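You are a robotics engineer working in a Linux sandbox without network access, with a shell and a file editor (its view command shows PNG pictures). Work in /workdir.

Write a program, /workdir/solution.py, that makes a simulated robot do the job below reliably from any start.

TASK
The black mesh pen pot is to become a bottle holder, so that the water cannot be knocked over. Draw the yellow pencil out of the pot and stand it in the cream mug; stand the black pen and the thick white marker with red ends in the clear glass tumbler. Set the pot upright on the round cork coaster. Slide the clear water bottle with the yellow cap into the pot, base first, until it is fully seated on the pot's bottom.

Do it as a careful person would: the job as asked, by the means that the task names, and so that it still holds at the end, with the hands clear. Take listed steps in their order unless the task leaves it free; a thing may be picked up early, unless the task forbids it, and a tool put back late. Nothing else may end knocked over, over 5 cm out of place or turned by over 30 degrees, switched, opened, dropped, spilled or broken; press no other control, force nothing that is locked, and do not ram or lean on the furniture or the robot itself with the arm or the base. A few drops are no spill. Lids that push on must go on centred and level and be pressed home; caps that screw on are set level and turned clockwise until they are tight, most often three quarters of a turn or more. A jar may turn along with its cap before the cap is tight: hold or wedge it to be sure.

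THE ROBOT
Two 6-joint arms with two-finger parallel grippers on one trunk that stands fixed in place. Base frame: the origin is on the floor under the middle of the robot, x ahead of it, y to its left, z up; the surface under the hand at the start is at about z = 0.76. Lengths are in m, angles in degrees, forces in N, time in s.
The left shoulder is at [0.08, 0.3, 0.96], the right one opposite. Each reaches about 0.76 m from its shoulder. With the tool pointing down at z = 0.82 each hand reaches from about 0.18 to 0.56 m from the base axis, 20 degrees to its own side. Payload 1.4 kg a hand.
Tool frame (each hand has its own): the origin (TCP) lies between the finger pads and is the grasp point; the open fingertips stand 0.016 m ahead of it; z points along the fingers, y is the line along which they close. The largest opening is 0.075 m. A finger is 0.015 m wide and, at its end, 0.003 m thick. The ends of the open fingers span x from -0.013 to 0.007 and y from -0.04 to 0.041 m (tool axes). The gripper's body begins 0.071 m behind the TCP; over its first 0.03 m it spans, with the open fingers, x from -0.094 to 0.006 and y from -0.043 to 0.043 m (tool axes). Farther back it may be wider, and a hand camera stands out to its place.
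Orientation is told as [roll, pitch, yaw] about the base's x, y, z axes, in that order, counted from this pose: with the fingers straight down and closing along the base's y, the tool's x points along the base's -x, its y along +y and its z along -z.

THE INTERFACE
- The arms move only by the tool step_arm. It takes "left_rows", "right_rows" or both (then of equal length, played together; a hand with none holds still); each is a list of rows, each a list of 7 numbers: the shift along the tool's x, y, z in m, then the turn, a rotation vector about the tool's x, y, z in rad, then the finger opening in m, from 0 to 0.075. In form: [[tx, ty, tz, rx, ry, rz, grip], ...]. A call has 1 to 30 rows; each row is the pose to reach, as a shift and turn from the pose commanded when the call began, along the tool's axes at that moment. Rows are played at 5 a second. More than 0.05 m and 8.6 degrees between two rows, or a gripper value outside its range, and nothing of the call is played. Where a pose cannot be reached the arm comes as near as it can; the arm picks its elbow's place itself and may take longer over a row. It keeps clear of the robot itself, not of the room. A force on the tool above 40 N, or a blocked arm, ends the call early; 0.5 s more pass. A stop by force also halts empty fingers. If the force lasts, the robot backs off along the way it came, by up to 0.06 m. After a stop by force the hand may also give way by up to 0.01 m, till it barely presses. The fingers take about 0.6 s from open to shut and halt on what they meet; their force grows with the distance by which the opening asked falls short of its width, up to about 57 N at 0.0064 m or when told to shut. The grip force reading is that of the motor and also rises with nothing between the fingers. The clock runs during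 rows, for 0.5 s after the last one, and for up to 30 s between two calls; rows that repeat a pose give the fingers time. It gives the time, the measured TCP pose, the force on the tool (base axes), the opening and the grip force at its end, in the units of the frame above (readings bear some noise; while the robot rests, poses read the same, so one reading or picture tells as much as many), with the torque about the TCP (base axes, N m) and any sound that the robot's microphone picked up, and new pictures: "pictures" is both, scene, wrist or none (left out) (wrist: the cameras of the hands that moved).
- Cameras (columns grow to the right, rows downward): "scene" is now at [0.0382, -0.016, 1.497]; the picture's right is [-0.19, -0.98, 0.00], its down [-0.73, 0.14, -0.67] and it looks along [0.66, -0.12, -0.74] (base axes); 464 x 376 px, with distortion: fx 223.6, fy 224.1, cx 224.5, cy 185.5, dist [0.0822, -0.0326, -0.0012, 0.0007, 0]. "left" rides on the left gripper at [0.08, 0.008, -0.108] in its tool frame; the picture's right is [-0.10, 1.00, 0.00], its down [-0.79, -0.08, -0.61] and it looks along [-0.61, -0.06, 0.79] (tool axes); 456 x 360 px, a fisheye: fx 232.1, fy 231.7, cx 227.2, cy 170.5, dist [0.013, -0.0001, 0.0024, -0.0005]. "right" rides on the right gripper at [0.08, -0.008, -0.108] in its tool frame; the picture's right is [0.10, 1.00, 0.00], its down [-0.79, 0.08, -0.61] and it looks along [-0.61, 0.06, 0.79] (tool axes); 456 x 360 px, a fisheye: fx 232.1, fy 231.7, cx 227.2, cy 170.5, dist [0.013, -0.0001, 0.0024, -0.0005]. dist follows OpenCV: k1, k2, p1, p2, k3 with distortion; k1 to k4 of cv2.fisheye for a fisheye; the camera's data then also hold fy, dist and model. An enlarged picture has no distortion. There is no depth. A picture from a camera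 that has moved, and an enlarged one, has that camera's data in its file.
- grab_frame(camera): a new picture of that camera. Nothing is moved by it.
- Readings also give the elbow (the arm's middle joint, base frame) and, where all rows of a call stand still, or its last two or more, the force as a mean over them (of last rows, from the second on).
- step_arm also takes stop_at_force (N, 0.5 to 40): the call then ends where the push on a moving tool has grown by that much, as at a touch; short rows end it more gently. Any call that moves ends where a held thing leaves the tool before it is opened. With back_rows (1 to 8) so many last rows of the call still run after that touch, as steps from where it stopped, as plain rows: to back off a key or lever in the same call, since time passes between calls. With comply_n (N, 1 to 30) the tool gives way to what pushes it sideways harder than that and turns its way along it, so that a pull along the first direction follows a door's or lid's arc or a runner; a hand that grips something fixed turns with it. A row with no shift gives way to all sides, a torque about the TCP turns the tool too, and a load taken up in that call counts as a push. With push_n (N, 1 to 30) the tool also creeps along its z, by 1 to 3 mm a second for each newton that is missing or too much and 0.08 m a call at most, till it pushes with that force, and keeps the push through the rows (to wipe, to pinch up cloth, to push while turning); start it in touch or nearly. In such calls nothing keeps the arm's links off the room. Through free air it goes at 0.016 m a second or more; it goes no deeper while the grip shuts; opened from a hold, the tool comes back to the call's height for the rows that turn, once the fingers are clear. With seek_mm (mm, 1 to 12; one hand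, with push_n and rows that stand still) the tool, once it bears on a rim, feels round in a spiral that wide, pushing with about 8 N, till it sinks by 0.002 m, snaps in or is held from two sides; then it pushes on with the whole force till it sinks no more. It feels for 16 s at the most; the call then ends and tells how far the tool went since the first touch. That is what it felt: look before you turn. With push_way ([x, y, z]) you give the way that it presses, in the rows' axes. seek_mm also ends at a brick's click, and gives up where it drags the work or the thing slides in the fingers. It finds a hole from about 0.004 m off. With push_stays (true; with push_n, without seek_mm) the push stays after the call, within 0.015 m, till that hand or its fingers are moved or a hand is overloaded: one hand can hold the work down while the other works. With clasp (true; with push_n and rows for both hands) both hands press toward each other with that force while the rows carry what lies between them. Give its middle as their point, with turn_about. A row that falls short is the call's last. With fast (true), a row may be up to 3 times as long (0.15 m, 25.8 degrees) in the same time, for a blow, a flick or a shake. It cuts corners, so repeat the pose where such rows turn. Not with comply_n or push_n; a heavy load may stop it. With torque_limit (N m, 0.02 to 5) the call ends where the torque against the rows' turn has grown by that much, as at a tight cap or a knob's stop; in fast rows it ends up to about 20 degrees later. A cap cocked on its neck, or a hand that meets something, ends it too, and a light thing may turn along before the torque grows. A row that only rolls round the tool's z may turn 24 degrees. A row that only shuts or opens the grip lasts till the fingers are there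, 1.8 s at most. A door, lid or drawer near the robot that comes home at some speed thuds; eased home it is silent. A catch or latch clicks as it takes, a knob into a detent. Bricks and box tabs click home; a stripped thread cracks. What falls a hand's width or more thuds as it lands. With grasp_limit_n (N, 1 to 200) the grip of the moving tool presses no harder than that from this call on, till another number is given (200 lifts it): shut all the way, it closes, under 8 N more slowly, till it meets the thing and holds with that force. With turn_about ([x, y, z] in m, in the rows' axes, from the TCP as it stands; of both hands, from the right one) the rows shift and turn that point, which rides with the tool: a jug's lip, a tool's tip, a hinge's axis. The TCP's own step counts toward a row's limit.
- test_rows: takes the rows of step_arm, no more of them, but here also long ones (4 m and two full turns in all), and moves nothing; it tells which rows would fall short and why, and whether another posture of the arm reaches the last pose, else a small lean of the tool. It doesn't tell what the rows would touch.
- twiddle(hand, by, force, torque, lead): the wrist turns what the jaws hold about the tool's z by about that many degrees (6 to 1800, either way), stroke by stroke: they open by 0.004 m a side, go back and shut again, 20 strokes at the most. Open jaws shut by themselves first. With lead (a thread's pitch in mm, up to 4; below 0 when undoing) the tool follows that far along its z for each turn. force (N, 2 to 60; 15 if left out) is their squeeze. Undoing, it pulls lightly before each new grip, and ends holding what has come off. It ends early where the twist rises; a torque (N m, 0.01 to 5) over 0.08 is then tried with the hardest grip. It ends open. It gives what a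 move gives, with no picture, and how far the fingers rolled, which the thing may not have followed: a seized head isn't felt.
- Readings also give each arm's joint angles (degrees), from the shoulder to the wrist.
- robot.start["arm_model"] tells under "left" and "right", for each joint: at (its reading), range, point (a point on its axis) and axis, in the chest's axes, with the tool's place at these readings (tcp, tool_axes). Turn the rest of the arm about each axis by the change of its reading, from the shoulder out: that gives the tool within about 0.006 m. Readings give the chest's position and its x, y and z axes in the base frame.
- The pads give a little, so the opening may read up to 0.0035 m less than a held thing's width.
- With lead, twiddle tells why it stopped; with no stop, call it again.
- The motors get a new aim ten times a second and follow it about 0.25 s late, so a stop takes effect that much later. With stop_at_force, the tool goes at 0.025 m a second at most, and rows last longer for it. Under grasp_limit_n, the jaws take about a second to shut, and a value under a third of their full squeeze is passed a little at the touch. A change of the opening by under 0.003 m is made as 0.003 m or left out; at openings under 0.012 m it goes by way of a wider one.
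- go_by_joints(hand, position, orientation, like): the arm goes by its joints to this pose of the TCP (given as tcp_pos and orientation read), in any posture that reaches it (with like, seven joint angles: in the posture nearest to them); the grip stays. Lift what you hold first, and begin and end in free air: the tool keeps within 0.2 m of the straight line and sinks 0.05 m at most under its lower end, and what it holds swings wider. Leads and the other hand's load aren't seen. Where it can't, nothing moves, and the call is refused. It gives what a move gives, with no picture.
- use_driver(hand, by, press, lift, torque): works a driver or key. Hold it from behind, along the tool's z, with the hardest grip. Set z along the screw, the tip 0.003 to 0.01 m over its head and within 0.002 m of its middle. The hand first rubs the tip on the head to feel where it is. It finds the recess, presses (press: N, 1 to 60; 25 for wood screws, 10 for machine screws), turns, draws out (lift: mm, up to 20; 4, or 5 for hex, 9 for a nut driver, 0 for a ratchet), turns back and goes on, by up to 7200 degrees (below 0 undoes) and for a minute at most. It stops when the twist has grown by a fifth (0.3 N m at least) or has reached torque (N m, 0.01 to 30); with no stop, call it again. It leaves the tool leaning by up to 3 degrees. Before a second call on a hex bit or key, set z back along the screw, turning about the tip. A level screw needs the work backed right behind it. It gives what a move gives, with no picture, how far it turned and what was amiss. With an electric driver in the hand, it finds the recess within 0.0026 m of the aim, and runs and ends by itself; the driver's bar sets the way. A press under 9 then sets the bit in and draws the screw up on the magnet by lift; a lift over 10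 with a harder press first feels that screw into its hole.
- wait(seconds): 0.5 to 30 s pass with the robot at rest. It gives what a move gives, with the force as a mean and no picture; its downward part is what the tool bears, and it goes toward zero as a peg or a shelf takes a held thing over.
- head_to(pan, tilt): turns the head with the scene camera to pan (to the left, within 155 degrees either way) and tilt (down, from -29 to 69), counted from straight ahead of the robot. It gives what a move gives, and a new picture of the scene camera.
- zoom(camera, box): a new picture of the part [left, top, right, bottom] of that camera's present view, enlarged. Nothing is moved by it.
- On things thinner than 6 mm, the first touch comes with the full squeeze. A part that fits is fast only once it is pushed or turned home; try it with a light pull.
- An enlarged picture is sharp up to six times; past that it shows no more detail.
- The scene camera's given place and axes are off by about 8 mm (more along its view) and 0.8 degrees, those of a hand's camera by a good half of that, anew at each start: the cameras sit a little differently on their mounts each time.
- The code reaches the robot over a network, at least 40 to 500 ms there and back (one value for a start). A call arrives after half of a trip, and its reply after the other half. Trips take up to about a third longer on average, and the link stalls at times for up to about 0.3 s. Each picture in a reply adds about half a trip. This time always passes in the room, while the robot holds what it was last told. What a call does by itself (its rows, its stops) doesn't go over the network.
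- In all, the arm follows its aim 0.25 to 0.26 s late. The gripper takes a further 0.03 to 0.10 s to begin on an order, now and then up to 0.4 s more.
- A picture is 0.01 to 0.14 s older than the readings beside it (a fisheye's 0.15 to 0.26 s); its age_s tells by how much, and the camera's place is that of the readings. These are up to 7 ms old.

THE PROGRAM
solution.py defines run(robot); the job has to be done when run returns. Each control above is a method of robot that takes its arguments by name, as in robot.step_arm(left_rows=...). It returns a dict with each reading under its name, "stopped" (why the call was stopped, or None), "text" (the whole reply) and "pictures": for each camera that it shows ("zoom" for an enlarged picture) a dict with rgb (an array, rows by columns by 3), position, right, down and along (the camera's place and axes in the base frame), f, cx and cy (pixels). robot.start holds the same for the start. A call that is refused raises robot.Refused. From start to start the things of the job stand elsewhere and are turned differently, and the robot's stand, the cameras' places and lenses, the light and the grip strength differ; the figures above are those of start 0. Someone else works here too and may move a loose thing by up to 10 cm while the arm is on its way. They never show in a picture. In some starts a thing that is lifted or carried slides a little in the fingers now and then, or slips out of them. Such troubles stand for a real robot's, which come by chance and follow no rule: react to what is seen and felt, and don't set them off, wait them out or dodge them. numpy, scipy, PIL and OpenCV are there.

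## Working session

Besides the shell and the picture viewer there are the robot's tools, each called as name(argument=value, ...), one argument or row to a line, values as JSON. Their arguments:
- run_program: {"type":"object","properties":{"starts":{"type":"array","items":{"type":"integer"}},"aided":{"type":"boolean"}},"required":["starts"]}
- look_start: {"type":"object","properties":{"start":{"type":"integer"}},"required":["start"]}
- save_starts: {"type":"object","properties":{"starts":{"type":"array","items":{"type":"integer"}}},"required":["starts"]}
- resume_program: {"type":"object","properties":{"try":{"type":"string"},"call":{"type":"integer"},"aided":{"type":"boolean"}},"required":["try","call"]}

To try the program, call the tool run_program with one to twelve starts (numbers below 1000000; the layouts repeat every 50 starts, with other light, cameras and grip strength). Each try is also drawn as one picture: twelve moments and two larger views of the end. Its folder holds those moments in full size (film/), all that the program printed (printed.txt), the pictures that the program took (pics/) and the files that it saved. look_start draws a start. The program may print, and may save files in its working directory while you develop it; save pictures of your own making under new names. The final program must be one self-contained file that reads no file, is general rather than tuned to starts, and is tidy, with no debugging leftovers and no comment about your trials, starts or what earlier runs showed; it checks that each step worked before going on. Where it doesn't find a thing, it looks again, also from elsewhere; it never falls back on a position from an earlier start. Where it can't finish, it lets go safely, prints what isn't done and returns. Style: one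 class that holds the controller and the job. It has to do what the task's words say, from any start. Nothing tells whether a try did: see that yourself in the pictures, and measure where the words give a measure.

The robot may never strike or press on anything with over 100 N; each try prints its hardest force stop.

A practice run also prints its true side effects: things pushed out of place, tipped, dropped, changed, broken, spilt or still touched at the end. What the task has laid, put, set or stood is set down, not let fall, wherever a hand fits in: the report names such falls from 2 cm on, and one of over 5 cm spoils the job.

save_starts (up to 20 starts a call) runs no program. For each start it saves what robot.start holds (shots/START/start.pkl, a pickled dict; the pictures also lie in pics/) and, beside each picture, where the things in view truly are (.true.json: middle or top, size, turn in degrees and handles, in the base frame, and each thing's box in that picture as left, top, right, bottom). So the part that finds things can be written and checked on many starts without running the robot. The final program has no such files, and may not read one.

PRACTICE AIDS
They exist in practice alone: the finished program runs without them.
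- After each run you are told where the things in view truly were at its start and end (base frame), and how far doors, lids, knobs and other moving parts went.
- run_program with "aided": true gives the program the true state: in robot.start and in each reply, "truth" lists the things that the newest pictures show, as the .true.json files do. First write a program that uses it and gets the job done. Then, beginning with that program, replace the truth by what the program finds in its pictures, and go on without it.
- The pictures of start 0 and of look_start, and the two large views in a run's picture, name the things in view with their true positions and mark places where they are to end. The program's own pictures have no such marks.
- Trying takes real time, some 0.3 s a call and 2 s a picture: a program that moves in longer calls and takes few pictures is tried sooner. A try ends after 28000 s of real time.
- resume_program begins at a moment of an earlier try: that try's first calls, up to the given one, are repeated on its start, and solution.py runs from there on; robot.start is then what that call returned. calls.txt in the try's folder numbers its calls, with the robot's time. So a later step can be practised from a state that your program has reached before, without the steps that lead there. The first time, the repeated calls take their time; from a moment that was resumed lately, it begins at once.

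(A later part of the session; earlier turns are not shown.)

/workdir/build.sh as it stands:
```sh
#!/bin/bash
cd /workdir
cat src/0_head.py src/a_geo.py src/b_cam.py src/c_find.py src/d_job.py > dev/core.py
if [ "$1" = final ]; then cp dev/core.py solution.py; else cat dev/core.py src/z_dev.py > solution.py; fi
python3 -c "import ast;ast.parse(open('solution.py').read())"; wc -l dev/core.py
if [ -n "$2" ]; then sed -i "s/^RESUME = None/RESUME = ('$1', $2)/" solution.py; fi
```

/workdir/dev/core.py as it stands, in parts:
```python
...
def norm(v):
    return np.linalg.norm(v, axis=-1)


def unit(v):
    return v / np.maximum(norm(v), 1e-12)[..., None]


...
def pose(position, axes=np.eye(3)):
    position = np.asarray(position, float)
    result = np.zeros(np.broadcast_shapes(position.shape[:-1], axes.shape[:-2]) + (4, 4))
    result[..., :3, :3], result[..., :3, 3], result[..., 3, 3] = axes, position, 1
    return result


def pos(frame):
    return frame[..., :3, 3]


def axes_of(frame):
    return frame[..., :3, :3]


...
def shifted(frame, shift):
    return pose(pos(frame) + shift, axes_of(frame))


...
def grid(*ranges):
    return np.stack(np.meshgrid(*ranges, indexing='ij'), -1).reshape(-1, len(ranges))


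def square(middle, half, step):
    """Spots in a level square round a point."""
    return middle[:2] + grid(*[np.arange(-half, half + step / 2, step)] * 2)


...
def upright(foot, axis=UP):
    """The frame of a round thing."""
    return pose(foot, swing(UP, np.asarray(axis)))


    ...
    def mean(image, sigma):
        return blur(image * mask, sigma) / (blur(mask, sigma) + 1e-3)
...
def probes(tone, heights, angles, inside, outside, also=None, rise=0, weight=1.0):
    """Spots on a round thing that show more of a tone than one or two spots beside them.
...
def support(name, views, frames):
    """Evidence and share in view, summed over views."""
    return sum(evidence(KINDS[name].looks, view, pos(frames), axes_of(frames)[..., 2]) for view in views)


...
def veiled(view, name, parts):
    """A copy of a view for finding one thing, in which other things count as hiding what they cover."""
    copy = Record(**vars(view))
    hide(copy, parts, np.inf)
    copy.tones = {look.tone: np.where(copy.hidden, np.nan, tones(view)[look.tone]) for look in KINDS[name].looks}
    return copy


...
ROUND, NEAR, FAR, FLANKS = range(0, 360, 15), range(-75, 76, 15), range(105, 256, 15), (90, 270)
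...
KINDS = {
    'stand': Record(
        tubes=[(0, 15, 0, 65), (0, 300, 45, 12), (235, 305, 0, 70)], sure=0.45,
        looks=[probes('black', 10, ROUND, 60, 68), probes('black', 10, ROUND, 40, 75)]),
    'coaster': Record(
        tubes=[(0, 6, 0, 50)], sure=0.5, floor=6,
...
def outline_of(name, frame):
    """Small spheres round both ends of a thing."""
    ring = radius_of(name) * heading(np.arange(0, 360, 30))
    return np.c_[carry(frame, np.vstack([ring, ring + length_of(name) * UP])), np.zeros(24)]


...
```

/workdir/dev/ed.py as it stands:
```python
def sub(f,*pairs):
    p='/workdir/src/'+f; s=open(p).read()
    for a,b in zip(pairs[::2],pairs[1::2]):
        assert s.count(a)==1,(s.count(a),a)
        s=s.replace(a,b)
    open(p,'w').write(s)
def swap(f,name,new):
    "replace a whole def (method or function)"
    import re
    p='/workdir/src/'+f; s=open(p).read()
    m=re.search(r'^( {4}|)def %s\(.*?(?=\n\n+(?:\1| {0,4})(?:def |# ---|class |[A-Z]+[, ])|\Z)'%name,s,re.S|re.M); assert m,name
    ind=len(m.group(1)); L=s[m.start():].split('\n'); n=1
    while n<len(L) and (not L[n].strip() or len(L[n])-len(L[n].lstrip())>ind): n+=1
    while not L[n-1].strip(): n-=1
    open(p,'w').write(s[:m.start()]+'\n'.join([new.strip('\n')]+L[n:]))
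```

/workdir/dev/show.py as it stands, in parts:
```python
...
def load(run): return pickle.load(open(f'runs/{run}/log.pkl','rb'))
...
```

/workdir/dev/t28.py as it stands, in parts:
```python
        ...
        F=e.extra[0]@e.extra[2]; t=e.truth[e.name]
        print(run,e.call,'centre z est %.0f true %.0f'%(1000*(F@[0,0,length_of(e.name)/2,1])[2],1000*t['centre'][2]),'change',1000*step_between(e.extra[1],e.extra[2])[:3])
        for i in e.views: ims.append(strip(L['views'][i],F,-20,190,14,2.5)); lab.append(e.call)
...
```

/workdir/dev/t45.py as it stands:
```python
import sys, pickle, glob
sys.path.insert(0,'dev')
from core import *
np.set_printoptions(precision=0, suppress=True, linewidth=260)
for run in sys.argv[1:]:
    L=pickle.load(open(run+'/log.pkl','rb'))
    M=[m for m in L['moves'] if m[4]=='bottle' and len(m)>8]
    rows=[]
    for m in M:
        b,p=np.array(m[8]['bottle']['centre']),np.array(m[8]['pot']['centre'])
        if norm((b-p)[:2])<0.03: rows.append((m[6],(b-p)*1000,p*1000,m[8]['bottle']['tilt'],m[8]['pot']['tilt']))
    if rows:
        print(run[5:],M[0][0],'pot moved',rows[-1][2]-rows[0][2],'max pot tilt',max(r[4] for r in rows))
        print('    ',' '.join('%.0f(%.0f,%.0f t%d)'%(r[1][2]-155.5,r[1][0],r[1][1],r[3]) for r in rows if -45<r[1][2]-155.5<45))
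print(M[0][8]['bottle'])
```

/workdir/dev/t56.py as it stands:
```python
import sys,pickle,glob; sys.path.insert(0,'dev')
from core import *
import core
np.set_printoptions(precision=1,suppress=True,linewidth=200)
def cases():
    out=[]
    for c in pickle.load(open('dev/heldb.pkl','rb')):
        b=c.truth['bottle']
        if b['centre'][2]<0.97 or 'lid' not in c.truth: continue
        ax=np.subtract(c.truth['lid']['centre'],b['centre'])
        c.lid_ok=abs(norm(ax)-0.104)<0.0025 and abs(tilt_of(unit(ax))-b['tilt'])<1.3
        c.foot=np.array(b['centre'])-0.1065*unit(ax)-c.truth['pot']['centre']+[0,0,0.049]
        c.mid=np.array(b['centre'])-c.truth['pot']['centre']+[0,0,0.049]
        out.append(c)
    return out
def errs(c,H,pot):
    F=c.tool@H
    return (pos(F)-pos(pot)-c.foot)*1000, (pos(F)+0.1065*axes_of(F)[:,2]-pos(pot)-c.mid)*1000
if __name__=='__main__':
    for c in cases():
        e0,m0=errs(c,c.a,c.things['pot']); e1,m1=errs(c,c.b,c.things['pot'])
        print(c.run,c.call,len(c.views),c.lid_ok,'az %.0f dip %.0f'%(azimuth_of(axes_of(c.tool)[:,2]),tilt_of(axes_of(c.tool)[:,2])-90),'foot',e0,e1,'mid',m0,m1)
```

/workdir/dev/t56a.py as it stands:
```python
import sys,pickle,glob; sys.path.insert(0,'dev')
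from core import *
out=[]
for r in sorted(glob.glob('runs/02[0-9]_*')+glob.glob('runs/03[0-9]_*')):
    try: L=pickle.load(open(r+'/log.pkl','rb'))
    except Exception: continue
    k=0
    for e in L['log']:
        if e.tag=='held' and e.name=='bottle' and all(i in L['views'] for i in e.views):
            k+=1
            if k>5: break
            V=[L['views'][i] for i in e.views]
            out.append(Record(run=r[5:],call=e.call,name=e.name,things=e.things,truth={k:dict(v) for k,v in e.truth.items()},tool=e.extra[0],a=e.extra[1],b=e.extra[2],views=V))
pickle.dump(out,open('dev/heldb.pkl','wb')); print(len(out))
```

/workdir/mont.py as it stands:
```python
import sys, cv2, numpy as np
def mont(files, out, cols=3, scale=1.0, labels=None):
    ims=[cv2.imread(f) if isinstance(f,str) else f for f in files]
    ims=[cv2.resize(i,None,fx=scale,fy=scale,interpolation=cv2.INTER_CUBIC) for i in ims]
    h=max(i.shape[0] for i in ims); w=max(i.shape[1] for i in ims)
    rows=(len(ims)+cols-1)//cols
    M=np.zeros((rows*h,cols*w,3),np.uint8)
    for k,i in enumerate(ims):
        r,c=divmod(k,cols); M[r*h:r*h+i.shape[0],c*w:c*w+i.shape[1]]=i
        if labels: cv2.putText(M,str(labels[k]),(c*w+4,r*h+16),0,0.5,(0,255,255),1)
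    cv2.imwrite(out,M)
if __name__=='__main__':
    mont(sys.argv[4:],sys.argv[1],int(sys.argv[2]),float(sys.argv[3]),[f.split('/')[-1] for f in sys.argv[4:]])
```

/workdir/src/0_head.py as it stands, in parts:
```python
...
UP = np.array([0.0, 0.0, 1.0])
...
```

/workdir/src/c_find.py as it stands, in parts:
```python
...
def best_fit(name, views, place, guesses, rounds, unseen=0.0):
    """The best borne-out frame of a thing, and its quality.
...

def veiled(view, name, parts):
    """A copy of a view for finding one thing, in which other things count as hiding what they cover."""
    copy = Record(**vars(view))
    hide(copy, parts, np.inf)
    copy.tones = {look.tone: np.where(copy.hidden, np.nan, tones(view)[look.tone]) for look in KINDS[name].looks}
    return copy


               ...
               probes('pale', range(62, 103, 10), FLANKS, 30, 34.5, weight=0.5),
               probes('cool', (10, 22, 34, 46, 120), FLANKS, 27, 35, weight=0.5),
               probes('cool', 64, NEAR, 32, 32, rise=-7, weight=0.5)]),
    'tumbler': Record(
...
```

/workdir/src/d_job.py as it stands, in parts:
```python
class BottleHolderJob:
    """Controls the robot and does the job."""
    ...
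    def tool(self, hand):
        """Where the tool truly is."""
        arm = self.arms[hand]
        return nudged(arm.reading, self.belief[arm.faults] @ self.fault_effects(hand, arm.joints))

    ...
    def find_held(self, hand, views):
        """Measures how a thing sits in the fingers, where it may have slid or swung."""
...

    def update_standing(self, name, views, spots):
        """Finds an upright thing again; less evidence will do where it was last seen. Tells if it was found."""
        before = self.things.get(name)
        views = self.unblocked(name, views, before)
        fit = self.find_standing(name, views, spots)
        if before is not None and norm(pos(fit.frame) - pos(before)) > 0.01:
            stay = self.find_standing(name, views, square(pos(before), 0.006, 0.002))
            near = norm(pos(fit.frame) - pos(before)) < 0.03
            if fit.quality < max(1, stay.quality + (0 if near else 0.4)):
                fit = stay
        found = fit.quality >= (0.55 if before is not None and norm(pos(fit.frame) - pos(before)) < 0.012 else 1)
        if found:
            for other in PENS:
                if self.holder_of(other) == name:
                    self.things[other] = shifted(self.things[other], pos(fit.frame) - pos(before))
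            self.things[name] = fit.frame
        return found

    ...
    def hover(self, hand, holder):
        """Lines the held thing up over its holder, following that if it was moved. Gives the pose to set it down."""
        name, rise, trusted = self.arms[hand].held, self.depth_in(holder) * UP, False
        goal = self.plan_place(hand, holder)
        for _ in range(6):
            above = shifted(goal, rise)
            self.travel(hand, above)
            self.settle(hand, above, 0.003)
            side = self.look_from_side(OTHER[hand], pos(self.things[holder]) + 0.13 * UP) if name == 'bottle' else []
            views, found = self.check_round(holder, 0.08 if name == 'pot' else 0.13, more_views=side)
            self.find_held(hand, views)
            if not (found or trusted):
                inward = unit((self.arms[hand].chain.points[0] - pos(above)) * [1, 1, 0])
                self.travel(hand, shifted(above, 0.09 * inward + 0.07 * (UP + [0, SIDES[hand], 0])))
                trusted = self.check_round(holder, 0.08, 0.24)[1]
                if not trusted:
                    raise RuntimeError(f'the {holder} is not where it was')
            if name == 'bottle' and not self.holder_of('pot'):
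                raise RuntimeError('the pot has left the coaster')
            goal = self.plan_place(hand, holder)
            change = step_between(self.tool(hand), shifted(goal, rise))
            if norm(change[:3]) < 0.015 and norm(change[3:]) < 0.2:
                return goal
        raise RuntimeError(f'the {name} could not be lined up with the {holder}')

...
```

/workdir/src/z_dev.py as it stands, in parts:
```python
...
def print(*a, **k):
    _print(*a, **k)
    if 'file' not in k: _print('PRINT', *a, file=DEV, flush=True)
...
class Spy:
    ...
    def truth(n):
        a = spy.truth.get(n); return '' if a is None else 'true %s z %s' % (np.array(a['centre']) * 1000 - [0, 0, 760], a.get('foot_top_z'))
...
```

View /workdir/view/a.png

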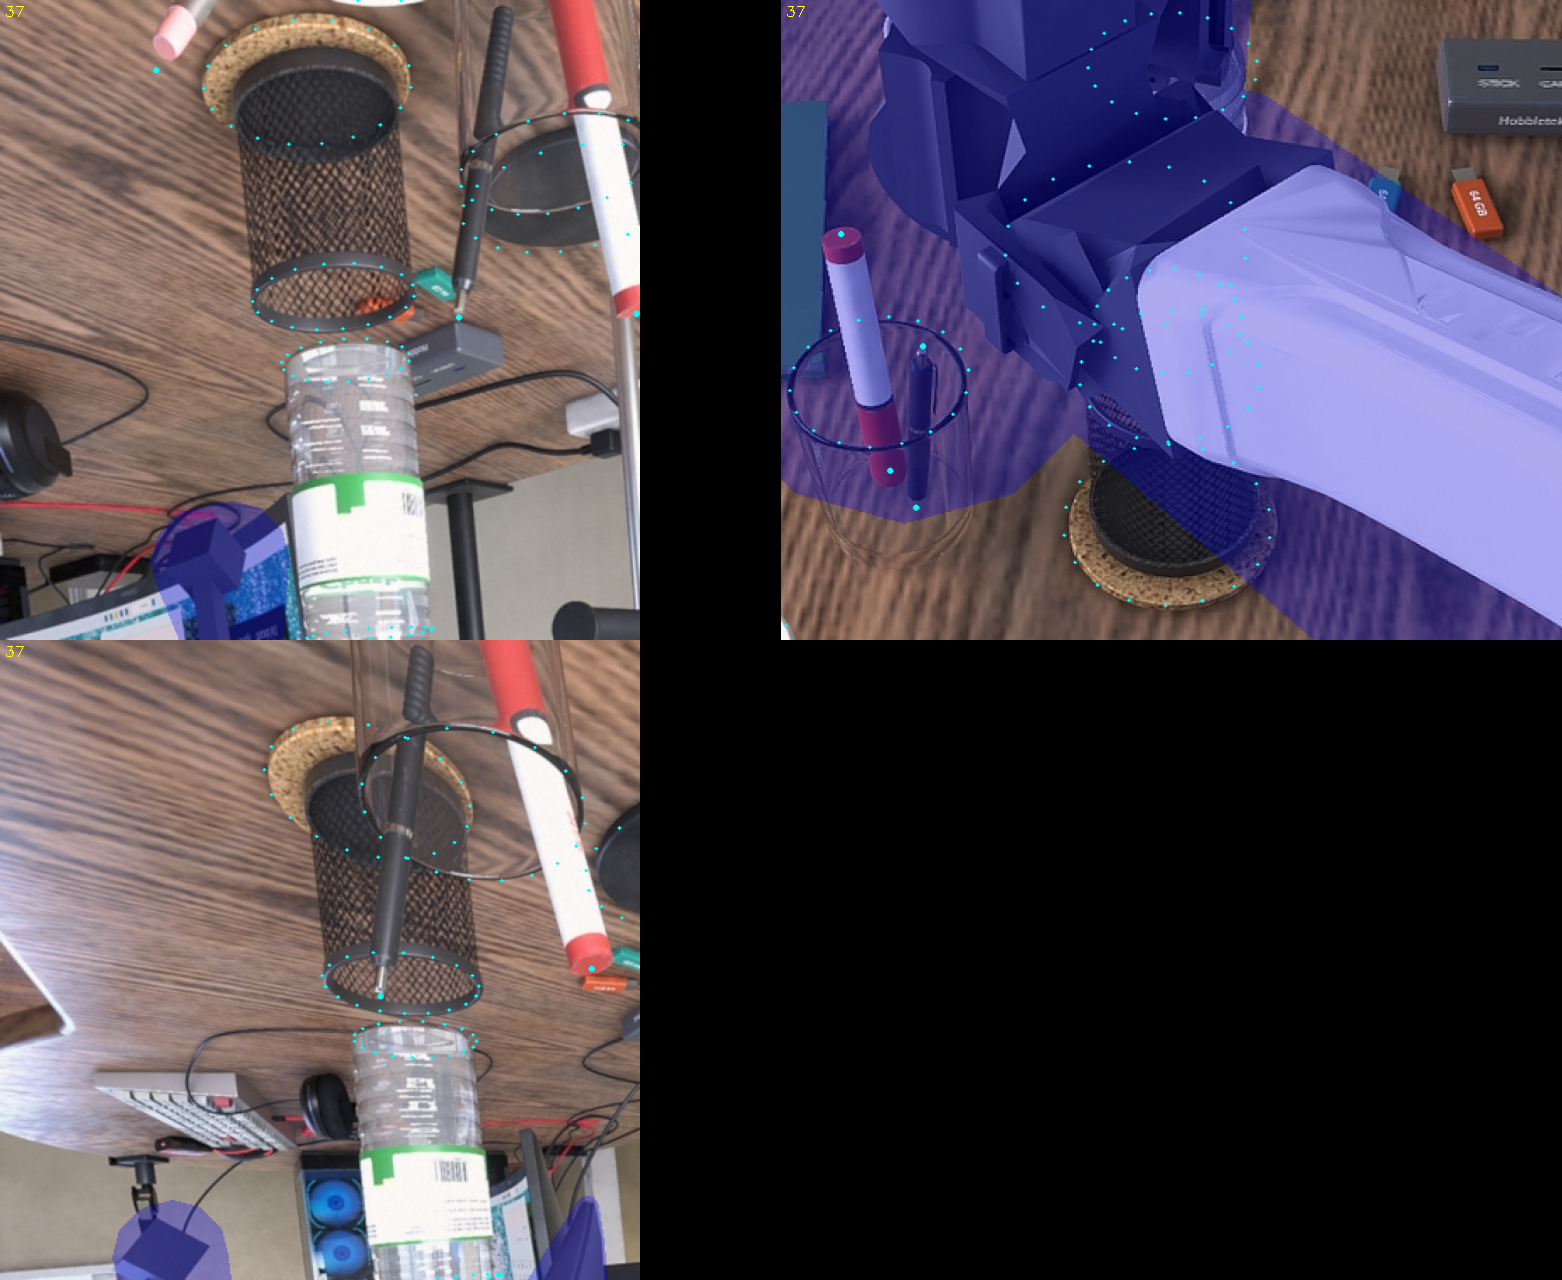

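```bash
cd /workdir && python3 dev/t56a.py && cat > dev/t61.py <<'EOF'
import sys; sys.path.insert(0,'dev')
from t56 import *
C=[c for c in cases() if c.lid_ok]
base=list(KINDS['bottle'].looks)
def side_offset(name,view,frame,side,T,lean=0.03):
    shift,slant=grid(np.arange(-0.008,0.0081,0.0004),np.arange(-3,3.1,0.5)*0.012*(name=='bottle') if name=='bottle' else [0]).T
    F=upright(pos(frame)+np.outer(shift,side),unit(axes_of(frame)[:,2]+np.outer(slant,side)))
    found,seen=support(name,[view],F)
    s=found/np.maximum(seen,0.3)
    w=np.exp((s-s.max())/T-0.5*(slant/lean)**2); w/=w.sum()
    m=w@shift
    return m,np.sqrt(w@(shift-m)**2),s.max()/KINDS[name].sure,seen.mean()
variants={'base':base,
 'pale':base+[probes('pale',range(62,103,10),FLANKS,31,33.4),probes('cool',range(10,56,9),FLANKS,30,33.5),probes('cool',1,NEAR,26,26,rise=-4,weight=0.5)],
 'low':base+[probes('cool',range(10,56,9),FLANKS,29.5,33.5),probes('pale',range(10,56,9),FLANKS,29.5,33.5)]}
for vn,looks in variants.items():
  KINDS['bottle'].looks=looks
  for T in (0.02,0.05):
    R=[];E=[];E0=[]
    for c in C:
        job=BottleHolderJob.__new__(BottleHolderJob); job.things=dict(c.things); F=c.tool@c.b; P=c.things['pot']
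        e,m=errs(c,c.b,P); A=[];b=[]
        for v in c.views:
            side=unit(np.cross(UP,pos(P)-pos(v.pose)))
            sp=side_offset('pot',veiled(v,'pot',[outline_of('bottle',F)]),P,side,T); sb=side_offset('bottle',veiled(v,'bottle',[]),F,side,T)
            R.append([pos(v.pose)[2]>1.3,-(e@side),(sb[0]-sp[0])*1000,sp[1]*1000,sb[1]*1000,sp[2],sb[2],sp[3],sb[3]])
            if '-v' in sys.argv and vn=='base' and T==0.02: print(c.run,c.call,np.array(R[-1]))
            if min(sp[3],sb[3])>0.25 and min(sp[2],sb[2])>0.7:
                sd=np.sqrt(0.0005**2+0.25*(sp[1]**2+sb[1]**2)); A.append(side[:2]/sd); b.append((sb[0]-sp[0])/sd)
        A=np.vstack(A+[np.eye(2)/0.004]); b=np.r_[b,0,0]; d=np.linalg.lstsq(A,b,rcond=None)[0]*1000
        E.append(e[:2]+d); E0.append(e[:2])
    R=np.array(R,float); E=np.array(E); E0=np.array(E0); ok=(R[:,7:].min(1)>0.25)&(R[:,5:7].min(1)>0.7)
    three=np.array([len(c.views)==3 for c in C]); one=np.array(['start21' in c.run or '030_start71' in c.run for c in C]); two=~three&~one
    print(vn,T,*['%s n %d before %.2f after %.2f+-%.2f'%(nm,s.sum(),np.sqrt((R[s,1]**2).mean()),(R[s,2]-R[s,1]).mean(),(R[s,2]-R[s,1]).std()) for nm,s in (('hand',ok&(R[:,0]==0)),('scene',ok&(R[:,0]==1)))],
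      '| two %.1f -> %.1f'%(np.sqrt((E0[two]**2).sum(1).mean()),np.sqrt((E[two]**2).sum(1).mean())),E[two].mean(0),'three',norm(E0[three]),norm(E[three]),flush=True)
EOF
time python3 dev/t61.py -v
```

```text
99
027_start27 37 [ 0.  -0.7 -1.5  1.9  1.6  0.8  1.5  1.   0.5]
027_start27 37 [1.  0.5 0.8 1.4 1.6 1.6 2.1 0.8 0.5]
028_start27 33 [0.  0.7 0.6 1.1 1.3 1.3 1.5 1.  0.5]
028_start27 33 [ 1.  -1.1  0.1  1.1  1.6  1.6  2.1  0.8  0.5]
028_start27 52 [0.  0.4 0.1 1.1 1.2 1.4 1.7 0.9 0.5]
028_start27 52 [ 1.  -0.2 -0.3  1.2  1.5  1.7  2.1  0.8  0.5]
028_start27 154 [ 0.  -3.1 -2.9  1.3  1.4  0.9  1.4  0.9  0.5]
028_start27 154 [1.  0.2 0.7 1.4 1.4 1.7 2.1 0.8 0.5]
029_start21 298 [ 0.  -3.9 -0.3  0.9  1.6  1.2  1.1  1.   0.5]
029_start21 298 [1.  5.9 1.7 1.5 4.7 2.  0.  0.3 0. ]
029_start21 313 [ 0.  -2.2 -0.8  0.7  1.3  1.3  1.6  0.9  0.5]
029_start21 313 [ 1.  -5.8  1.7  1.1  4.7  2.1  0.   0.4  0. ]
029_start30 287 [ 0.  -0.6 -1.1  1.   1.3  1.3  1.2  1.   0.5]
029_start30 287 [ 1.  -0.9  0.8  0.8  1.7  1.7  1.8  0.8  0.3]
029_start31 300 [ 0.   0.5 -1.4  0.9  1.4  1.4  1.2  1.   0.5]
029_start31 300 [1.  1.1 1.8 1.  1.2 1.6 1.7 0.8 0.4]
029_start32 299 [ 0.  -0.2 -0.8  1.   1.5  1.5  1.2  1.   0.5]
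029_start32 299 [1.  0.1 1.1 0.9 1.7 1.7 2.1 0.8 0.5]
029_start34 325 [ 0.  -1.4 -0.2  0.5  1.4  1.5  1.6  0.9  0.5]
029_start34 325 [ 1.  -1.1  2.4  1.1  1.1  1.7  1.3  0.7  0.3]
029_start35 305 [ 0.   1.9 -1.9  1.1  1.4  1.2  1.2  1.   0.5]
029_start35 305 [ 1.  -0.2  0.9  0.5  1.3  1.7  2.1  0.8  0.3]
029_start36 295 [ 0.  -3.5 -0.6  0.8  1.6  1.3  1.1  1.   0.5]
029_start36 295 [1.  0.2 2.6 1.4 4.7 2.  0.  0.5 0. ]
029_start37 284 [ 0.  -1.8 -1.4  1.3  1.6  1.3  1.2  1.   0.5]
029_start37 284 [ 1.  -1.1  1.9  1.   1.6  1.7  1.5  0.8  0.5]
029_start38 290 [ 0.  -1.1 -0.6  0.8  1.5  1.5  1.2  1.   0.5]
029_start38 290 [ 1.  -0.9  0.9  1.1  1.7  1.6  1.4  0.8  0.5]
029_start39 297 [ 0.   1.6 -0.3  0.8  1.3  1.5  1.4  1.   0.5]
029_start39 297 [1.  2.8 3.4 1.1 2.4 1.7 0.2 0.7 0. ]
030_start33 286 [ 0.  -1.9 -2.2  0.9  1.3  1.   1.4  1.   0.5]
030_start33 286 [ 1.  -0.5  0.   0.6  1.9  1.7  1.4  0.8  0.5]
030_start50 298 [ 0.  -0.6  0.9  0.8  1.7  1.5  1.2  1.   0.5]
030_start50 298 [ 1.  -0.4  0.9  1.1  1.3  1.7  1.3  0.8  0.2]
030_start51 343 [ 0.  -2.  -0.4  1.2  1.4  1.3  1.3  1.   0.5]
030_start51 343 [ 1.  -2.2  1.6  1.1  4.7  1.9  0.   0.7  0. ]
030_start52 286 [ 0.  -0.1 -1.4  1.   1.5  1.4  1.1  1.   0.5]
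030_start52 286 [1.  1.3 0.2 0.7 1.7 1.7 1.9 0.8 0.3]
030_start53 289 [ 0.  -0.1 -0.6  0.9  1.2  1.4  1.4  1.   0.5]
030_start53 289 [1.  0.8 2.6 1.2 1.5 1.6 2.1 0.8 0.5]
030_start54 298 [0.  1.4 0.3 0.8 1.6 1.4 1.3 1.  0.5]
030_start54 298 [1.  1.9 3.3 1.2 1.6 1.6 2.1 0.8 0.5]
030_start55 301 [ 0.  -0.9 -0.6  0.5  1.3  1.6  1.6  1.   0.5]
030_start55 301 [1.  2.3 3.6 1.1 1.5 1.6 1.9 0.8 0.5]
030_start56 288 [ 0.  -0.7 -0.7  1.1  1.6  1.3  1.3  1.   0.5]
030_start56 288 [1.  0.4 1.5 1.  1.4 1.7 2.  0.8 0.3]
030_start57 424 [ 0.  -0.4 -0.5  0.8  1.8  1.4  1.1  1.   0.5]
030_start57 424 [ 1.  -1.1  3.3  1.1  1.1  1.6  0.7  0.8  0.1]
030_start58 303 [ 0.  -1.9 -0.9  0.9  1.3  1.5  1.3  1.   0.5]
030_start58 303 [ 1.  -1.1  3.5  1.2  1.3  1.6  2.1  0.8  0.5]
030_start71 292 [ 0.  -3.3 -0.5  0.8  1.5  1.5  1.1  1.   0.5]
030_start71 292 [1.  9.6 3.8 1.3 4.4 2.1 0.1 0.3 0. ]
030_start77 303 [ 0.  -0.7 -0.1  1.7  0.8  0.8  1.5  1.   0.5]
030_start77 303 [1.  0.2 1.  1.3 1.6 1.6 2.1 0.8 0.5]
031_start71 37 [ 0.  -0.1  1.1  0.9  1.6  1.5  1.2  1.   0.5]
031_start71 37 [1.  4.6 1.4 1.5 4.7 2.  0.  0.4 0. ]
031_start71 37 [ 0.  -3.6 -2.2  0.9  1.   1.3  1.2  1.   0.5]
031_start71 55 [ 0.  -0.1  1.1  0.8  1.6  1.6  1.2  0.9  0.5]
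031_start71 55 [ 1.   6.3 -1.5  1.5  3.8  1.7  0.1  0.2  0. ]
031_start71 55 [ 0.  -5.  -0.8  0.9  1.1  1.5  1.2  0.9  0.5]
031_start71 77 [0.  1.7 1.6 0.9 1.5 1.5 1.3 0.9 0.5]
031_start71 77 [ 1.   8.2 -0.3  2.   4.   1.7  0.1  0.3  0. ]
031_start71 77 [ 0.  -4.  -0.8  0.7  1.1  1.4  1.2  0.9  0.5]
031_start71 97 [0.  2.1 2.1 0.9 1.6 1.5 1.3 0.9 0.5]
031_start71 97 [ 1.   6.7 -2.2  1.6  4.8  1.6  0.   0.2  0. ]
031_start71 97 [ 0.  -2.4 -0.2  0.7  1.   1.3  1.2  0.9  0.5]
base 0.02 hand n 35 before 2.07 after 0.51+-1.64 scene n 19 before 1.03 after 1.33+-1.26 | two 2.4 -> 2.7 [-0.6  1.1] three [6.5 8.9 9.9 7.7] [2.2 6.7 6.8 4.8]
base 0.05 hand n 35 before 2.07 after 0.45+-1.49 scene n 19 before 1.03 after 1.27+-1.06 | two 2.4 -> 2.3 [-0.3  0.8] three [6.5 8.9 9.9 7.7] [3.7 6.2 7.1 4.9]
pale 0.02 hand n 35 before 2.07 after 0.39+-1.06 scene n 20 before 1.01 after 0.51+-1.14 | two 2.4 -> 2.0 [-0.   0.4] three [6.5 8.9 9.9 7.7] [1.3 3.6 3.8 2.3]
pale 0.05 hand n 35 before 2.07 after 0.29+-1.04 scene n 20 before 1.01 after 0.77+-0.94 | two 2.4 -> 1.8 [-0.1  0.5] three [6.5 8.9 9.9 7.7] [1.7 4.  5.1 3.2]
low 0.02 hand n 35 before 2.07 after 0.33+-1.09 scene n 20 before 1.01 after 0.53+-1.21 | two 2.4 -> 2.2 [0.  0.4] three [6.5 8.9 9.9 7.7] [2.7 2.7 2.6 1.2]
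low 0.05 hand n 35 before 2.07 after 0.26+-0.97 scene n 20 before 1.01 after 0.63+-0.98 | two 2.4 -> 1.8 [0.  0.4] three [6.5 8.9 9.9 7.7] [1.  3.  4.  2.1]
real	0m4.828s
user	0m4.719s
sys	0m0.284s
```

```bash
cd /workdir && python3 - <<'EOF'
import re
s=open('dev/t61.py').read()
a=s.index('variants={'); b=s.index('for vn,looks')
s=s[:a]+'''lab=lambda i,o,w=1:[probes('cool',range(62,103,10),FLANKS,i,o,weight=w),probes('pale',range(62,103,10),FLANKS,i,o,weight=w)]
low=lambda i,o,w=1:[probes('cool',range(10,56,9),FLANKS,i,o,weight=w),probes('pale',range(10,56,9),FLANKS,i,o,weight=w)]
cap=base[:3]
variants={'low':base+low(29.5,33.5),'low1':base[:5]+base[6:]+low(29.5,33.5,0.5),'only':lab(30,34.5)+low(29.5,33.5),'only31':lab(30.5,33.5)+low(30,33),'only29':lab(30,34.5)+low(28,33),'only30':lab(30.5,34)+low(30,34),'cool':lab(30,34)[:1]+low(29.5,33.5)[:1],'palet':lab(30,34)[1:]+low(29.5,33.5)[1:]}
'''+s[b:]
s=s.replace('(0.02,0.05)','(0.04,)').replace('np.eye(2)/0.004','np.eye(2)/0.006')
open('dev/t61.py','w').write(s)
EOF
python3 dev/t61.py
```

```text
low 0.04 hand n 35 before 2.07 after 0.27+-1.00 scene n 20 before 1.01 after 0.60+-1.03 | two 2.4 -> 2.0 [-0.1  0.5] three [6.5 8.9 9.9 7.7] [2.  1.9 2.6 0.8]
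low1 0.04 hand n 35 before 2.07 after 0.29+-1.05 scene n 19 before 1.03 after 0.73+-0.95 | two 2.4 -> 2.0 [-0.2  0.6] three [6.5 8.9 9.9 7.7] [1.7 2.3 2.8 1.1]
only 0.04 hand n 35 before 2.07 after 0.26+-1.01 scene n 20 before 1.01 after 0.54+-0.99 | two 2.4 -> 2.0 [-0.   0.4] three [6.5 8.9 9.9 7.7] [2.5 1.6 1.9 0.5]
only31 0.04 hand n 35 before 2.07 after 0.28+-0.97 scene n 20 before 1.01 after 0.47+-1.04 | two 2.4 -> 2.0 [0.1 0.4] three [6.5 8.9 9.9 7.7] [2.6 1.4 1.8 0.1]
only29 0.04 hand n 35 before 2.07 after 0.17+-0.98 scene n 20 before 1.01 after 1.10+-0.96 | two 2.4 -> 2.3 [-0.5  0.9] three [6.5 8.9 9.9 7.7] [0.9 2.6 3.3 1.8]
only30 0.04 hand n 35 before 2.07 after 0.30+-1.03 scene n 20 before 1.01 after 0.29+-1.07 | two 2.4 -> 1.9 [0.1 0.2] three [6.5 8.9 9.9 7.7] [2.9 1.5 1.6 0.3]
cool 0.04 hand n 35 before 2.07 after 0.34+-1.07 scene n 20 before 1.01 after 0.75+-1.12 | two 2.4 -> 2.1 [-0.3  0.6] three [6.5 8.9 9.9 7.7] [2.1 3.2 3.8 2.2]
palet 0.04 hand n 35 before 2.07 after 0.19+-1.07 scene n 20 before 1.01 after 0.45+-1.01 | two 2.4 -> 2.0 [0.1 0.4] three [6.5 8.9 9.9 7.7] [2.9 1.1 0.8 1.2]
```

```bash
cd /workdir && cat > dev/t62.py <<'EOF'
import sys,glob,os; sys.path[:0]=['dev','.']
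from show import *
D=pickle.load(open('dev/stocks.pkl','rb'))
last=None;k=0;R=[]
for d in D:
    k=k+1 if d.run==last else 0; last=d.run
    if k not in (0,5): continue
    V=[veiled(d.view,'bottle',[])]; d.view.tones=None
    c=np.array(d.truth['bottle']['centre']); z=c[2]-0.1065
    def place(s): return pose(np.c_[s,np.full(len(s),z)]),np.zeros(len(s))
    f=best_fit('bottle',V,place,square(c,0.02,0.0025),2)
    far=grid(np.arange(0.36,0.8,0.004),np.arange(-0.4,0.5,0.004)); far=far[norm(far-c[:2])>0.04]
    g=best_fit('bottle',V,place,far,2)
    off=pos(d.things['coaster'])-d.truth['coaster']['centre'] if 'coaster' in d.things else np.zeros(3)
    R.append([z>0.765,*((pos(f.frame)-c-off)[:2]*1000),f.quality,g.quality])
R=np.array(R,float)
for i in (0,1):
    r=R[R[:,0]==i]; print(len(r),r[:,1:3].mean(0),r[:,1:3].std(0),'q',np.percentile(r[:,3],[0,10,50]),'elsewhere',np.percentile(r[:,4],[50,100]))
EOF
python3 dev/t62.py; python3 - <<'EOF'
import sys; sys.path.insert(0,'dev')
from ed import *
sub('c_find.py',"""               probes('cool', (10, 22, 34, 46, 120), FLANKS, 27, 35, weight=0.5),
""","""               probes('cool', range(10, 56, 9), FLANKS, 29.5, 34, weight=0.6),
               probes('pale', range(10, 56, 9), FLANKS, 29.5, 34, weight=0.6),
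""",
"""def veiled(view, name, parts):""","""def sideways(name, view, frame, side, slants=(0,)):
    \"\"\"How far to a side a view shows a thing's foot from where it is thought to be; NaN if that is unclear.\"\"\"
    shift, slant = grid(np.arange(-0.008, 0.0081, 0.0004), slants).T
    guesses = upright(pos(frame) + np.outer(shift, side), unit(axes_of(frame)[:, 2] + np.outer(slant, side)))
    found, seen = support(name, [view], guesses)
    share = found / np.maximum(seen, 0.3)
    odds = np.exp(share / 0.04 - 0.5 * (slant / 0.03) ** 2)
    return odds @ shift / odds.sum() if seen.mean() > 0.25 and share.max() > 0.7 * KINDS[name].sure else np.nan


def veiled(view, name, parts):""")
sub('d_job.py',"""    def update_standing(self, name, views, spots):""","""    def compare_with_pot(self, hand, views):
        \"\"\"Corrects the held bottle's place by how far beside the pot each view shows it, whatever that view's error.\"\"\"
        arm, pot = self.arms[hand], self.things['pot']
        bottle, sides, offsets = self.tool(hand) @ arm.in_hand, [*0.17 * np.eye(3)], [0, 0, 0]
        for view in views:
            side = unit(np.cross(UP, pos(pot) - pos(view.pose)))
            offset = (sideways('bottle', veiled(view, 'bottle', []), bottle, side, np.linspace(-0.036, 0.036, 13))
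                      - sideways('pot', veiled(view, 'pot', [outline_of('bottle', bottle)]), pot, side))
            if np.isfinite(offset):
                sides, offsets = sides + [side], offsets + [offset]
        shift = np.linalg.lstsq(sides, offsets, rcond=None)[0]
        arm.in_hand = np.linalg.inv(self.tool(hand)) @ shifted(bottle, shift)

    def update_standing(self, name, views, spots):""",
"""            self.find_held(hand, views)
            if not (found or trusted):""","""            if self.find_held(hand, views) and found and name == 'bottle':
                self.compare_with_pot(hand, views)
            if not (found or trusted):""")
EOF
./build.sh; python3 dev/t62.py; cat > dev/t63.py <<'EOF'
import sys; sys.path.insert(0,'dev')
from t56 import *
C=[c for c in cases() if c.lid_ok]; E=[]
for c in C:
    job=BottleHolderJob.__new__(BottleHolderJob); arm=Record(held='bottle',in_hand=c.a); job.arms={'left':arm}; job.tool=lambda h:c.tool; job.things=dict(c.things)
    job.update_standing('pot',c.views,square(pos(job.things['pot']),0.01,0.0025))
    ok=job.find_held('left',c.views); e,m=errs(c,arm.in_hand,job.things['pot']); job.compare_with_pot('left',c.views); e1,m1=errs(c,arm.in_hand,job.things['pot'])
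    E.append([len(c.views),*e[:2],*e1[:2],*m1[:2]])
    if norm(e1[:2])>2.8 or not ok: print(c.run,c.call,len(c.views),ok,e,e1,m1)
E=np.array(E)
for n in (2,3):
    r=E[E[:,0]==n]; print(n,len(r),'mean',r[:,1:].mean(0),'median err',[np.median(norm(r[:,i:i+2])).round(1) for i in (1,3,5)],'max',[norm(r[:,i:i+2]).max().round(1) for i in (1,3,5)])
EOF
python3 dev/t63.py
```

```text
38 [ 1.55 -0.75] [1.01 1.25] q [1.44 1.67 1.88] elsewhere [0.6  0.93]
27 [ 4.43 -0.9 ] [1.32 1.08] q [1.23 1.4  1.66] elsewhere [0.61 1.44]
1532 dev/core.py
38 [ 1.64 -0.82] [1.07 1.27] q [1.41 1.66 1.81] elsewhere [0.59 1.42]
27 [ 4.52 -0.94] [1.24 1.09] q [1.24 1.38 1.61] elsewhere [0.62 1.49]
029_start21 298 2 True [ 9.1 -4.9 -2. ] [ 8.2 -5.8 -2. ] [ 6.8 -5.8 -2. ]
029_start21 313 2 True [-2.3  3.3  1.8] [-2.5  3.1  1.8] [-0.4  0.3  1.7]
029_start35 305 2 True [-1.   0.9  0.5] [-2.7  0.9  0.5] [-1.5  1.6  0.5]
029_start36 295 2 True [ 4.9 -0.6  0.2] [ 4.5 -1.   0.2] [ 4.3 -0.8  0.2]
029_start39 297 2 True [ 2.3 -3.3  0.3] [ 1.9 -3.6  0.3] [ 1.2 -2.1  0.3]
030_start50 298 2 True [ 4.8 -1.9 -0.1] [ 4.3 -2.4 -0.1] [ 1.3 -1.2 -0.2]
030_start52 286 2 True [ 3.9 -2.9  0.1] [ 3.  -2.6  0.1] [ 0.  -1.1  0. ]
030_start71 292 2 True [ 8.6 -7.  -1.5] [ 7.9 -7.7 -1.5] [ 8.6 -8.4 -1.5]
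031_start71 37 3 True [ 2.3 -0.7  0.8] [-0.7  3.2  0.8] [2.4 0.5 0.7]
2 27 mean [ 2.6 -1.1  0.8 -0.3  0.8  0. ] median err [np.float64(2.8), np.float64(1.9), np.float64(1.8)] max [np.float64(11.0), np.float64(11.0), np.float64(12.0)]
3 4 mean [ 2.4 -2.8  0.4  1.   2.   0. ] median err [np.float64(3.8), np.float64(1.3), np.float64(2.1)] max [np.float64(5.4), np.float64(3.2), np.float64(2.6)]
```

```bash
cd /workdir && ./build.sh 030_start71 270
```

```text
1532 dev/core.py
```

resume_program(
  try="030_start71",
  call=270,
  aided=true,
)

```text
start 71: the program ran to its end; ended at 495 s after 74 calls; force stops 0; side effects: none; picture: runs/032_start71/film.png
truly, at the start (base frame, m): pencil middle [0.431, 0.065, 0.849], turned 11.0 degrees; mug middle [0.48, 0.211, 0.807], turned 54.0 degrees; marker pen middle [0.471, 0.057, 0.831], turned -124.0 degrees; tumbler middle [0.626, 0.143, 0.806], turned 169.0 degrees; pen middle [0.452, 0.045, 0.835], turned 66.0 degrees; pen pot middle [0.462, 0.071, 0.809], turned 130.0 degrees; coaster middle [0.618, 0.011, 0.763], turned -48.0 degrees; water bottle middle [0.433, -0.167, 0.866], turned 75.0 degrees; lid middle [0.433, -0.167, 0.97], turned 75.0 degrees; backtick key middle [0.49, -0.571, 0.792], slid to -0.0 (shut 0.0, open 0.004); escape key middle [0.514, -0.566, 0.795], slid to -0.0 (shut 0.0, open 0.004); tab key middle [0.473, -0.58, 0.79], slid to -0.0 (shut 0.0, open 0.004); control key middle [0.417, -0.589, 0.785], slid to -0.0 (shut 0.0, open 0.004); caps lock key middle [0.455, -0.586, 0.788], slid to -0.0 (shut 0.0, open 0.004); shift key middle [0.437, -0.595, 0.787], slid to -0.0 (shut 0.0, open 0.004); one key middle [0.494, -0.59, 0.792], slid to -0.0 (shut 0.0, open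 0.004)
truly, at the end (base frame, m): pencil middle [0.453, 0.187, 0.838], turned 14.0 degrees; mug middle [0.48, 0.211, 0.807], turned 54.0 degrees; marker pen middle [0.651, 0.151, 0.839], turned -160.0 degrees; tumbler middle [0.626, 0.143, 0.806], turned 169.0 degrees; pen middle [0.605, 0.122, 0.841], turned 36.0 degrees; pen pot middle [0.624, 0.011, 0.815], turned 125.0 degrees; coaster middle [0.618, 0.011, 0.763], turned -48.0 degrees; water bottle middle [0.624, 0.012, 0.876], turned 52.0 degrees; control key middle [0.417, -0.589, 0.785], slid to -0.0 (shut 0.0, open 0.004); caps lock key middle [0.455, -0.586, 0.788], slid to -0.0 (shut 0.0, open 0.004); shift key middle [0.437, -0.595, 0.787], slid to -0.0 (shut 0.0, open 0.004); meta key middle [0.422, -0.612, 0.785], slid to -0.0 (shut 0.0, open 0.004); a key middle [0.46, -0.612, 0.788], slid to -0.0 (shut 0.0, open 0.004); z key middle [0.444, -0.625, 0.787], slid to -0.0 (shut 0.0, open 0.004); lid middle [0.624, 0.012, 0.98], turned 52.0 degrees; alt key middle [0.426, -0.636, 0.785], slid to -0.0 (shut 0.0, open 0.004)
truly, parts that move: backtick key slides from 0 (shut) to 4 (open) mm: -0 at the start, -0 to -0 on the way, -0 at the end; escape key slides from 0 (shut) to 4 (open) mm: -0 at the start, -0 to -0 on the way, -0 at the end; tab key slides from 0 (shut) to 4 (open) mm: -0 at the start, -0 to -0 on the way, -0 at the end; control key slides from 0 (shut) to 4 (open) mm: -0 at the start, -0 to -0 on the way, -0 at the end; caps lock key slides from 0 (shut) to 4 (open) mm: -0 at the start, -0 to -0 on the way, -0 at the end; shift key slides from 0 (shut) to 4 (open) mm: -0 at the start, -0 to -0 on the way, -0 at the end; one key slides from 0 (shut) to 4 (open) mm: -0 at the start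, -0 to -0 on the way, -0 at the end; meta key slides from 0 (shut) to 4 (open) mm: -0 at the start, -0 to -0 on the way, -0 at the end
The job is done.
```

```bash
cd /workdir && grep -vE 'stand (tumbler|mug|stand|coaster)|inside' runs/032_start71/dev.txt | cut -c1-150 | tail -26; python3 dev/t45.py runs/032*
```

```text
[26 424/58s]  plan place ('right', 'pot') [622.1  10.2 967. ] az -16 dip 0
[29 434/78s]   settle [ 0.2 -0.2  2.7  0.1 -0.1 -0. ] lead [ 1.4 -0.2 -4.3 -0.6  0.8 -0.1]
[31 438/88s]   learn left True [ 0.4  1.2  0.   0.  -0.   0.3]
[34 442/103s]   learn left True [-0.  -1.1 -0.3 -0.1  0.  -0.3]
[36 442/108s]   learn right False [0. 0. 0. 0. 0. 0.]
[37 442/110s]   stand pot [621.6  11.9   6. ] tilt 0 q 1.47 3 8649
[37 442/111s]   held bottle q 1.18 change [-0.7  2.  -1.   0.   1.7  0.5] [621.4  12.4 130.6] tilt 2
[37 442/111s]      centre [624.1  10.5 238.6] true [622.  12. 237.] z [0.89, 1.104]
[37 442/111s]  plan place ('right', 'pot') [619.1  11.5 966.4] az -16 dip -2
[39 447/119s]   settle [ 0.7  0.8 -1.3 -0.1  0.1  0.1] lead [ 0.6 -0.3 -3.8 -0.4  0.3 -0.1]
[49 466/160s]   lower [ 0.5 -1.  -0.8  0.1 -0.3  0. ] lead [ 0.4 -1.  -8.1 -0.4  0.6 -0.3]
[52 466/165s]   learn right False [0. 0. 0. 0. 0. 0.]
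[53 466/167s]   stand pot [623.2  10.1   6. ] tilt 0 q 1.37 2 8649
[53 466/167s]   held bottle q 1.77 change [-0.8 -2.1  4.   0.  -2.8 -0.6] [626.5   8.   21.2] tilt 3
[53 466/167s]      centre [621.1  10.5 129. ] true [621.  11. 128.] z [0.78, 0.995]
[54 469/172s]   lower [-0.5  0.6 -0.1 -0.   0.  -0. ] lead [ 0.7 -1.4 -8.1 -0.4  0.6 -0.3]
[60 479/188s]  fingers right 0.053 gap 0.0531
[61 482/190s] SET DOWN
[69 488/202s]   stand bottle [623.9  12.3   9. ] tilt 0 q 1.62 1 107520
[69 488/204s]   stand pot [613.3  10.8   6. ] tilt 0 q 1.58 1 107520
[70 488/209s]   learn left True [-0.3  1.1  0.7 -0.  -0.1  0.1]
[73 488/215s]   stand pot [613.3  10.8   6. ] tilt 0 q 1.58 3 169
[73 488/215s]   stand bottle [623.5  12.7   9. ] tilt 0 q 1.59 3 169
[73 488/215s] STOCK []
PRINT The job is done.
[73 488/215s] END
032_start71 right pot moved [0. 1. 0.] max pot tilt 0
     30(-3,3 t1) 30(-1,3 t0) 28(-2,2 t0) 23(-1,-1 t2) 22(-1,0 t2) 12(-2,0 t2) 4(-2,0 t2) -12(-4,0 t1) -22(-3,1 t1) -34(-2,2 t1) -43(-2,2 t1)
{'name': 'water bottle', 'centre': [0.434, -0.166, 0.901], 'size': [0.064, 0.064, 0.213], 'yaw': 75.0, 'tilt': 1, 'foot_top_z': [0.794, 1.008]}
```

```bash
cd /workdir && cat > dev/t64.py <<'EOF'
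import sys,glob,os; sys.path[:0]=['dev','.']
from show import *
np.set_printoptions(precision=0,suppress=True,linewidth=200)
for r in sys.argv[1:]:
    L=load(os.path.basename(r)); E=[e for e in L['log'] if 'coaster' in e.things]
    if not E: continue
    a,b=E[3],L['log'][-1]; off=pos(a.things['coaster'])-a.truth['coaster']['centre']
    T=dict(b.things)
    if b.tag=='standing': T[b.name]=b.extra[0]
    pre=[e for e in L['log'] if 'bottle' not in e.things and 'pot' in e.things and e.call>200][:1]
    f=lambda T,tr,n:((pos(T[n])-off-tr[n]['centre'])[:2]*1000) if n in T else None
    print(r[5:],*['%s %s'%(n,f(T,b.truth,n)) for n in ('pot','bottle','coaster')],'true pot-coaster',(np.subtract(b.truth['pot']['centre'],b.truth['coaster']['centre'])[:2]*1000),'est %.0f'%(1000*norm(((pos(T['pot'])+pos(T['bottle']))/2-pos(T['coaster']))[:2])), 'before: pot',[f(e.things,e.truth,'pot') for e in pre],'coaster',[f(e.things,e.truth,'coaster') for e in pre])
EOF
python3 dev/t64.py runs/030*
```

```text
030_start33 pot [-7. -4.] bottle [2. 1.] coaster [-3.  0.] true pot-coaster [1. 1.] est 1 before: pot [array([-0., -2.])] coaster [array([-1.,  0.])]
030_start50 pot [-7. -2.] bottle [0. 0.] coaster [-3.  1.] true pot-coaster [-1.  6.] est 5 before: pot [array([-1., -1.])] coaster [array([-1.,  2.])]
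030_start51 pot [-9. -0.] bottle [ 2. -0.] coaster [-4. -0.] true pot-coaster [2. 1.] est 2 before: pot [array([-1.,  2.])] coaster [array([-0., -1.])]
030_start52 pot [-7.  3.] bottle [2. 0.] coaster [-4.  3.] true pot-coaster [0. 2.] est 3 before: pot [array([0., 0.])] coaster [array([-1.,  1.])]
030_start53 pot [-4. -1.] bottle [2. 0.] coaster [-4.  3.] true pot-coaster [3. 1.] est 8 before: pot [array([ 0., -1.])] coaster [array([-1.,  1.])]
030_start54 pot [-8.  3.] bottle [ 1. -0.] coaster [-3.  4.] true pot-coaster [-1.  3.] est 2 before: pot [array([0., 0.])] coaster [array([-2.,  2.])]
030_start55 pot [-5. -3.] bottle [1. 1.] coaster [-3. -1.] true pot-coaster [0. 7.] est 8 before: pot [array([ 1., -1.])] coaster [array([-1.,  1.])]
030_start56 pot [-7.  4.] bottle [1. 1.] coaster [-4.  3.] true pot-coaster [3. 1.] est 5 before: pot [array([-0.,  1.])] coaster [array([-1.,  2.])]
030_start57 pot [-7.  1.] bottle [ 2. -1.] coaster [-4.  4.] true pot-coaster [1. 6.] est 4 before: pot [array([-3., -1.])] coaster [array([-2.,  3.])]
030_start58 pot [-9.  2.] bottle [2. 0.] coaster [-3.  1.] true pot-coaster [3. 3.] est 5 before: pot [array([-0., -0.])] coaster [array([-1.,  2.])]
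030_start71 pot [-6. -3.] bottle [2. 1.] coaster [3. 1.] true pot-coaster [-6.  5.] est 12 before: pot [array([-0., -0.])] coaster [array([-0.,  0.])]
030_start77 pot [-7. -3.] bottle [ 1. -0.] coaster [-3. -0.] true pot-coaster [-2.  2.] est 3 before: pot [array([ 0., -3.])] coaster [array([-3.,  1.])]
```

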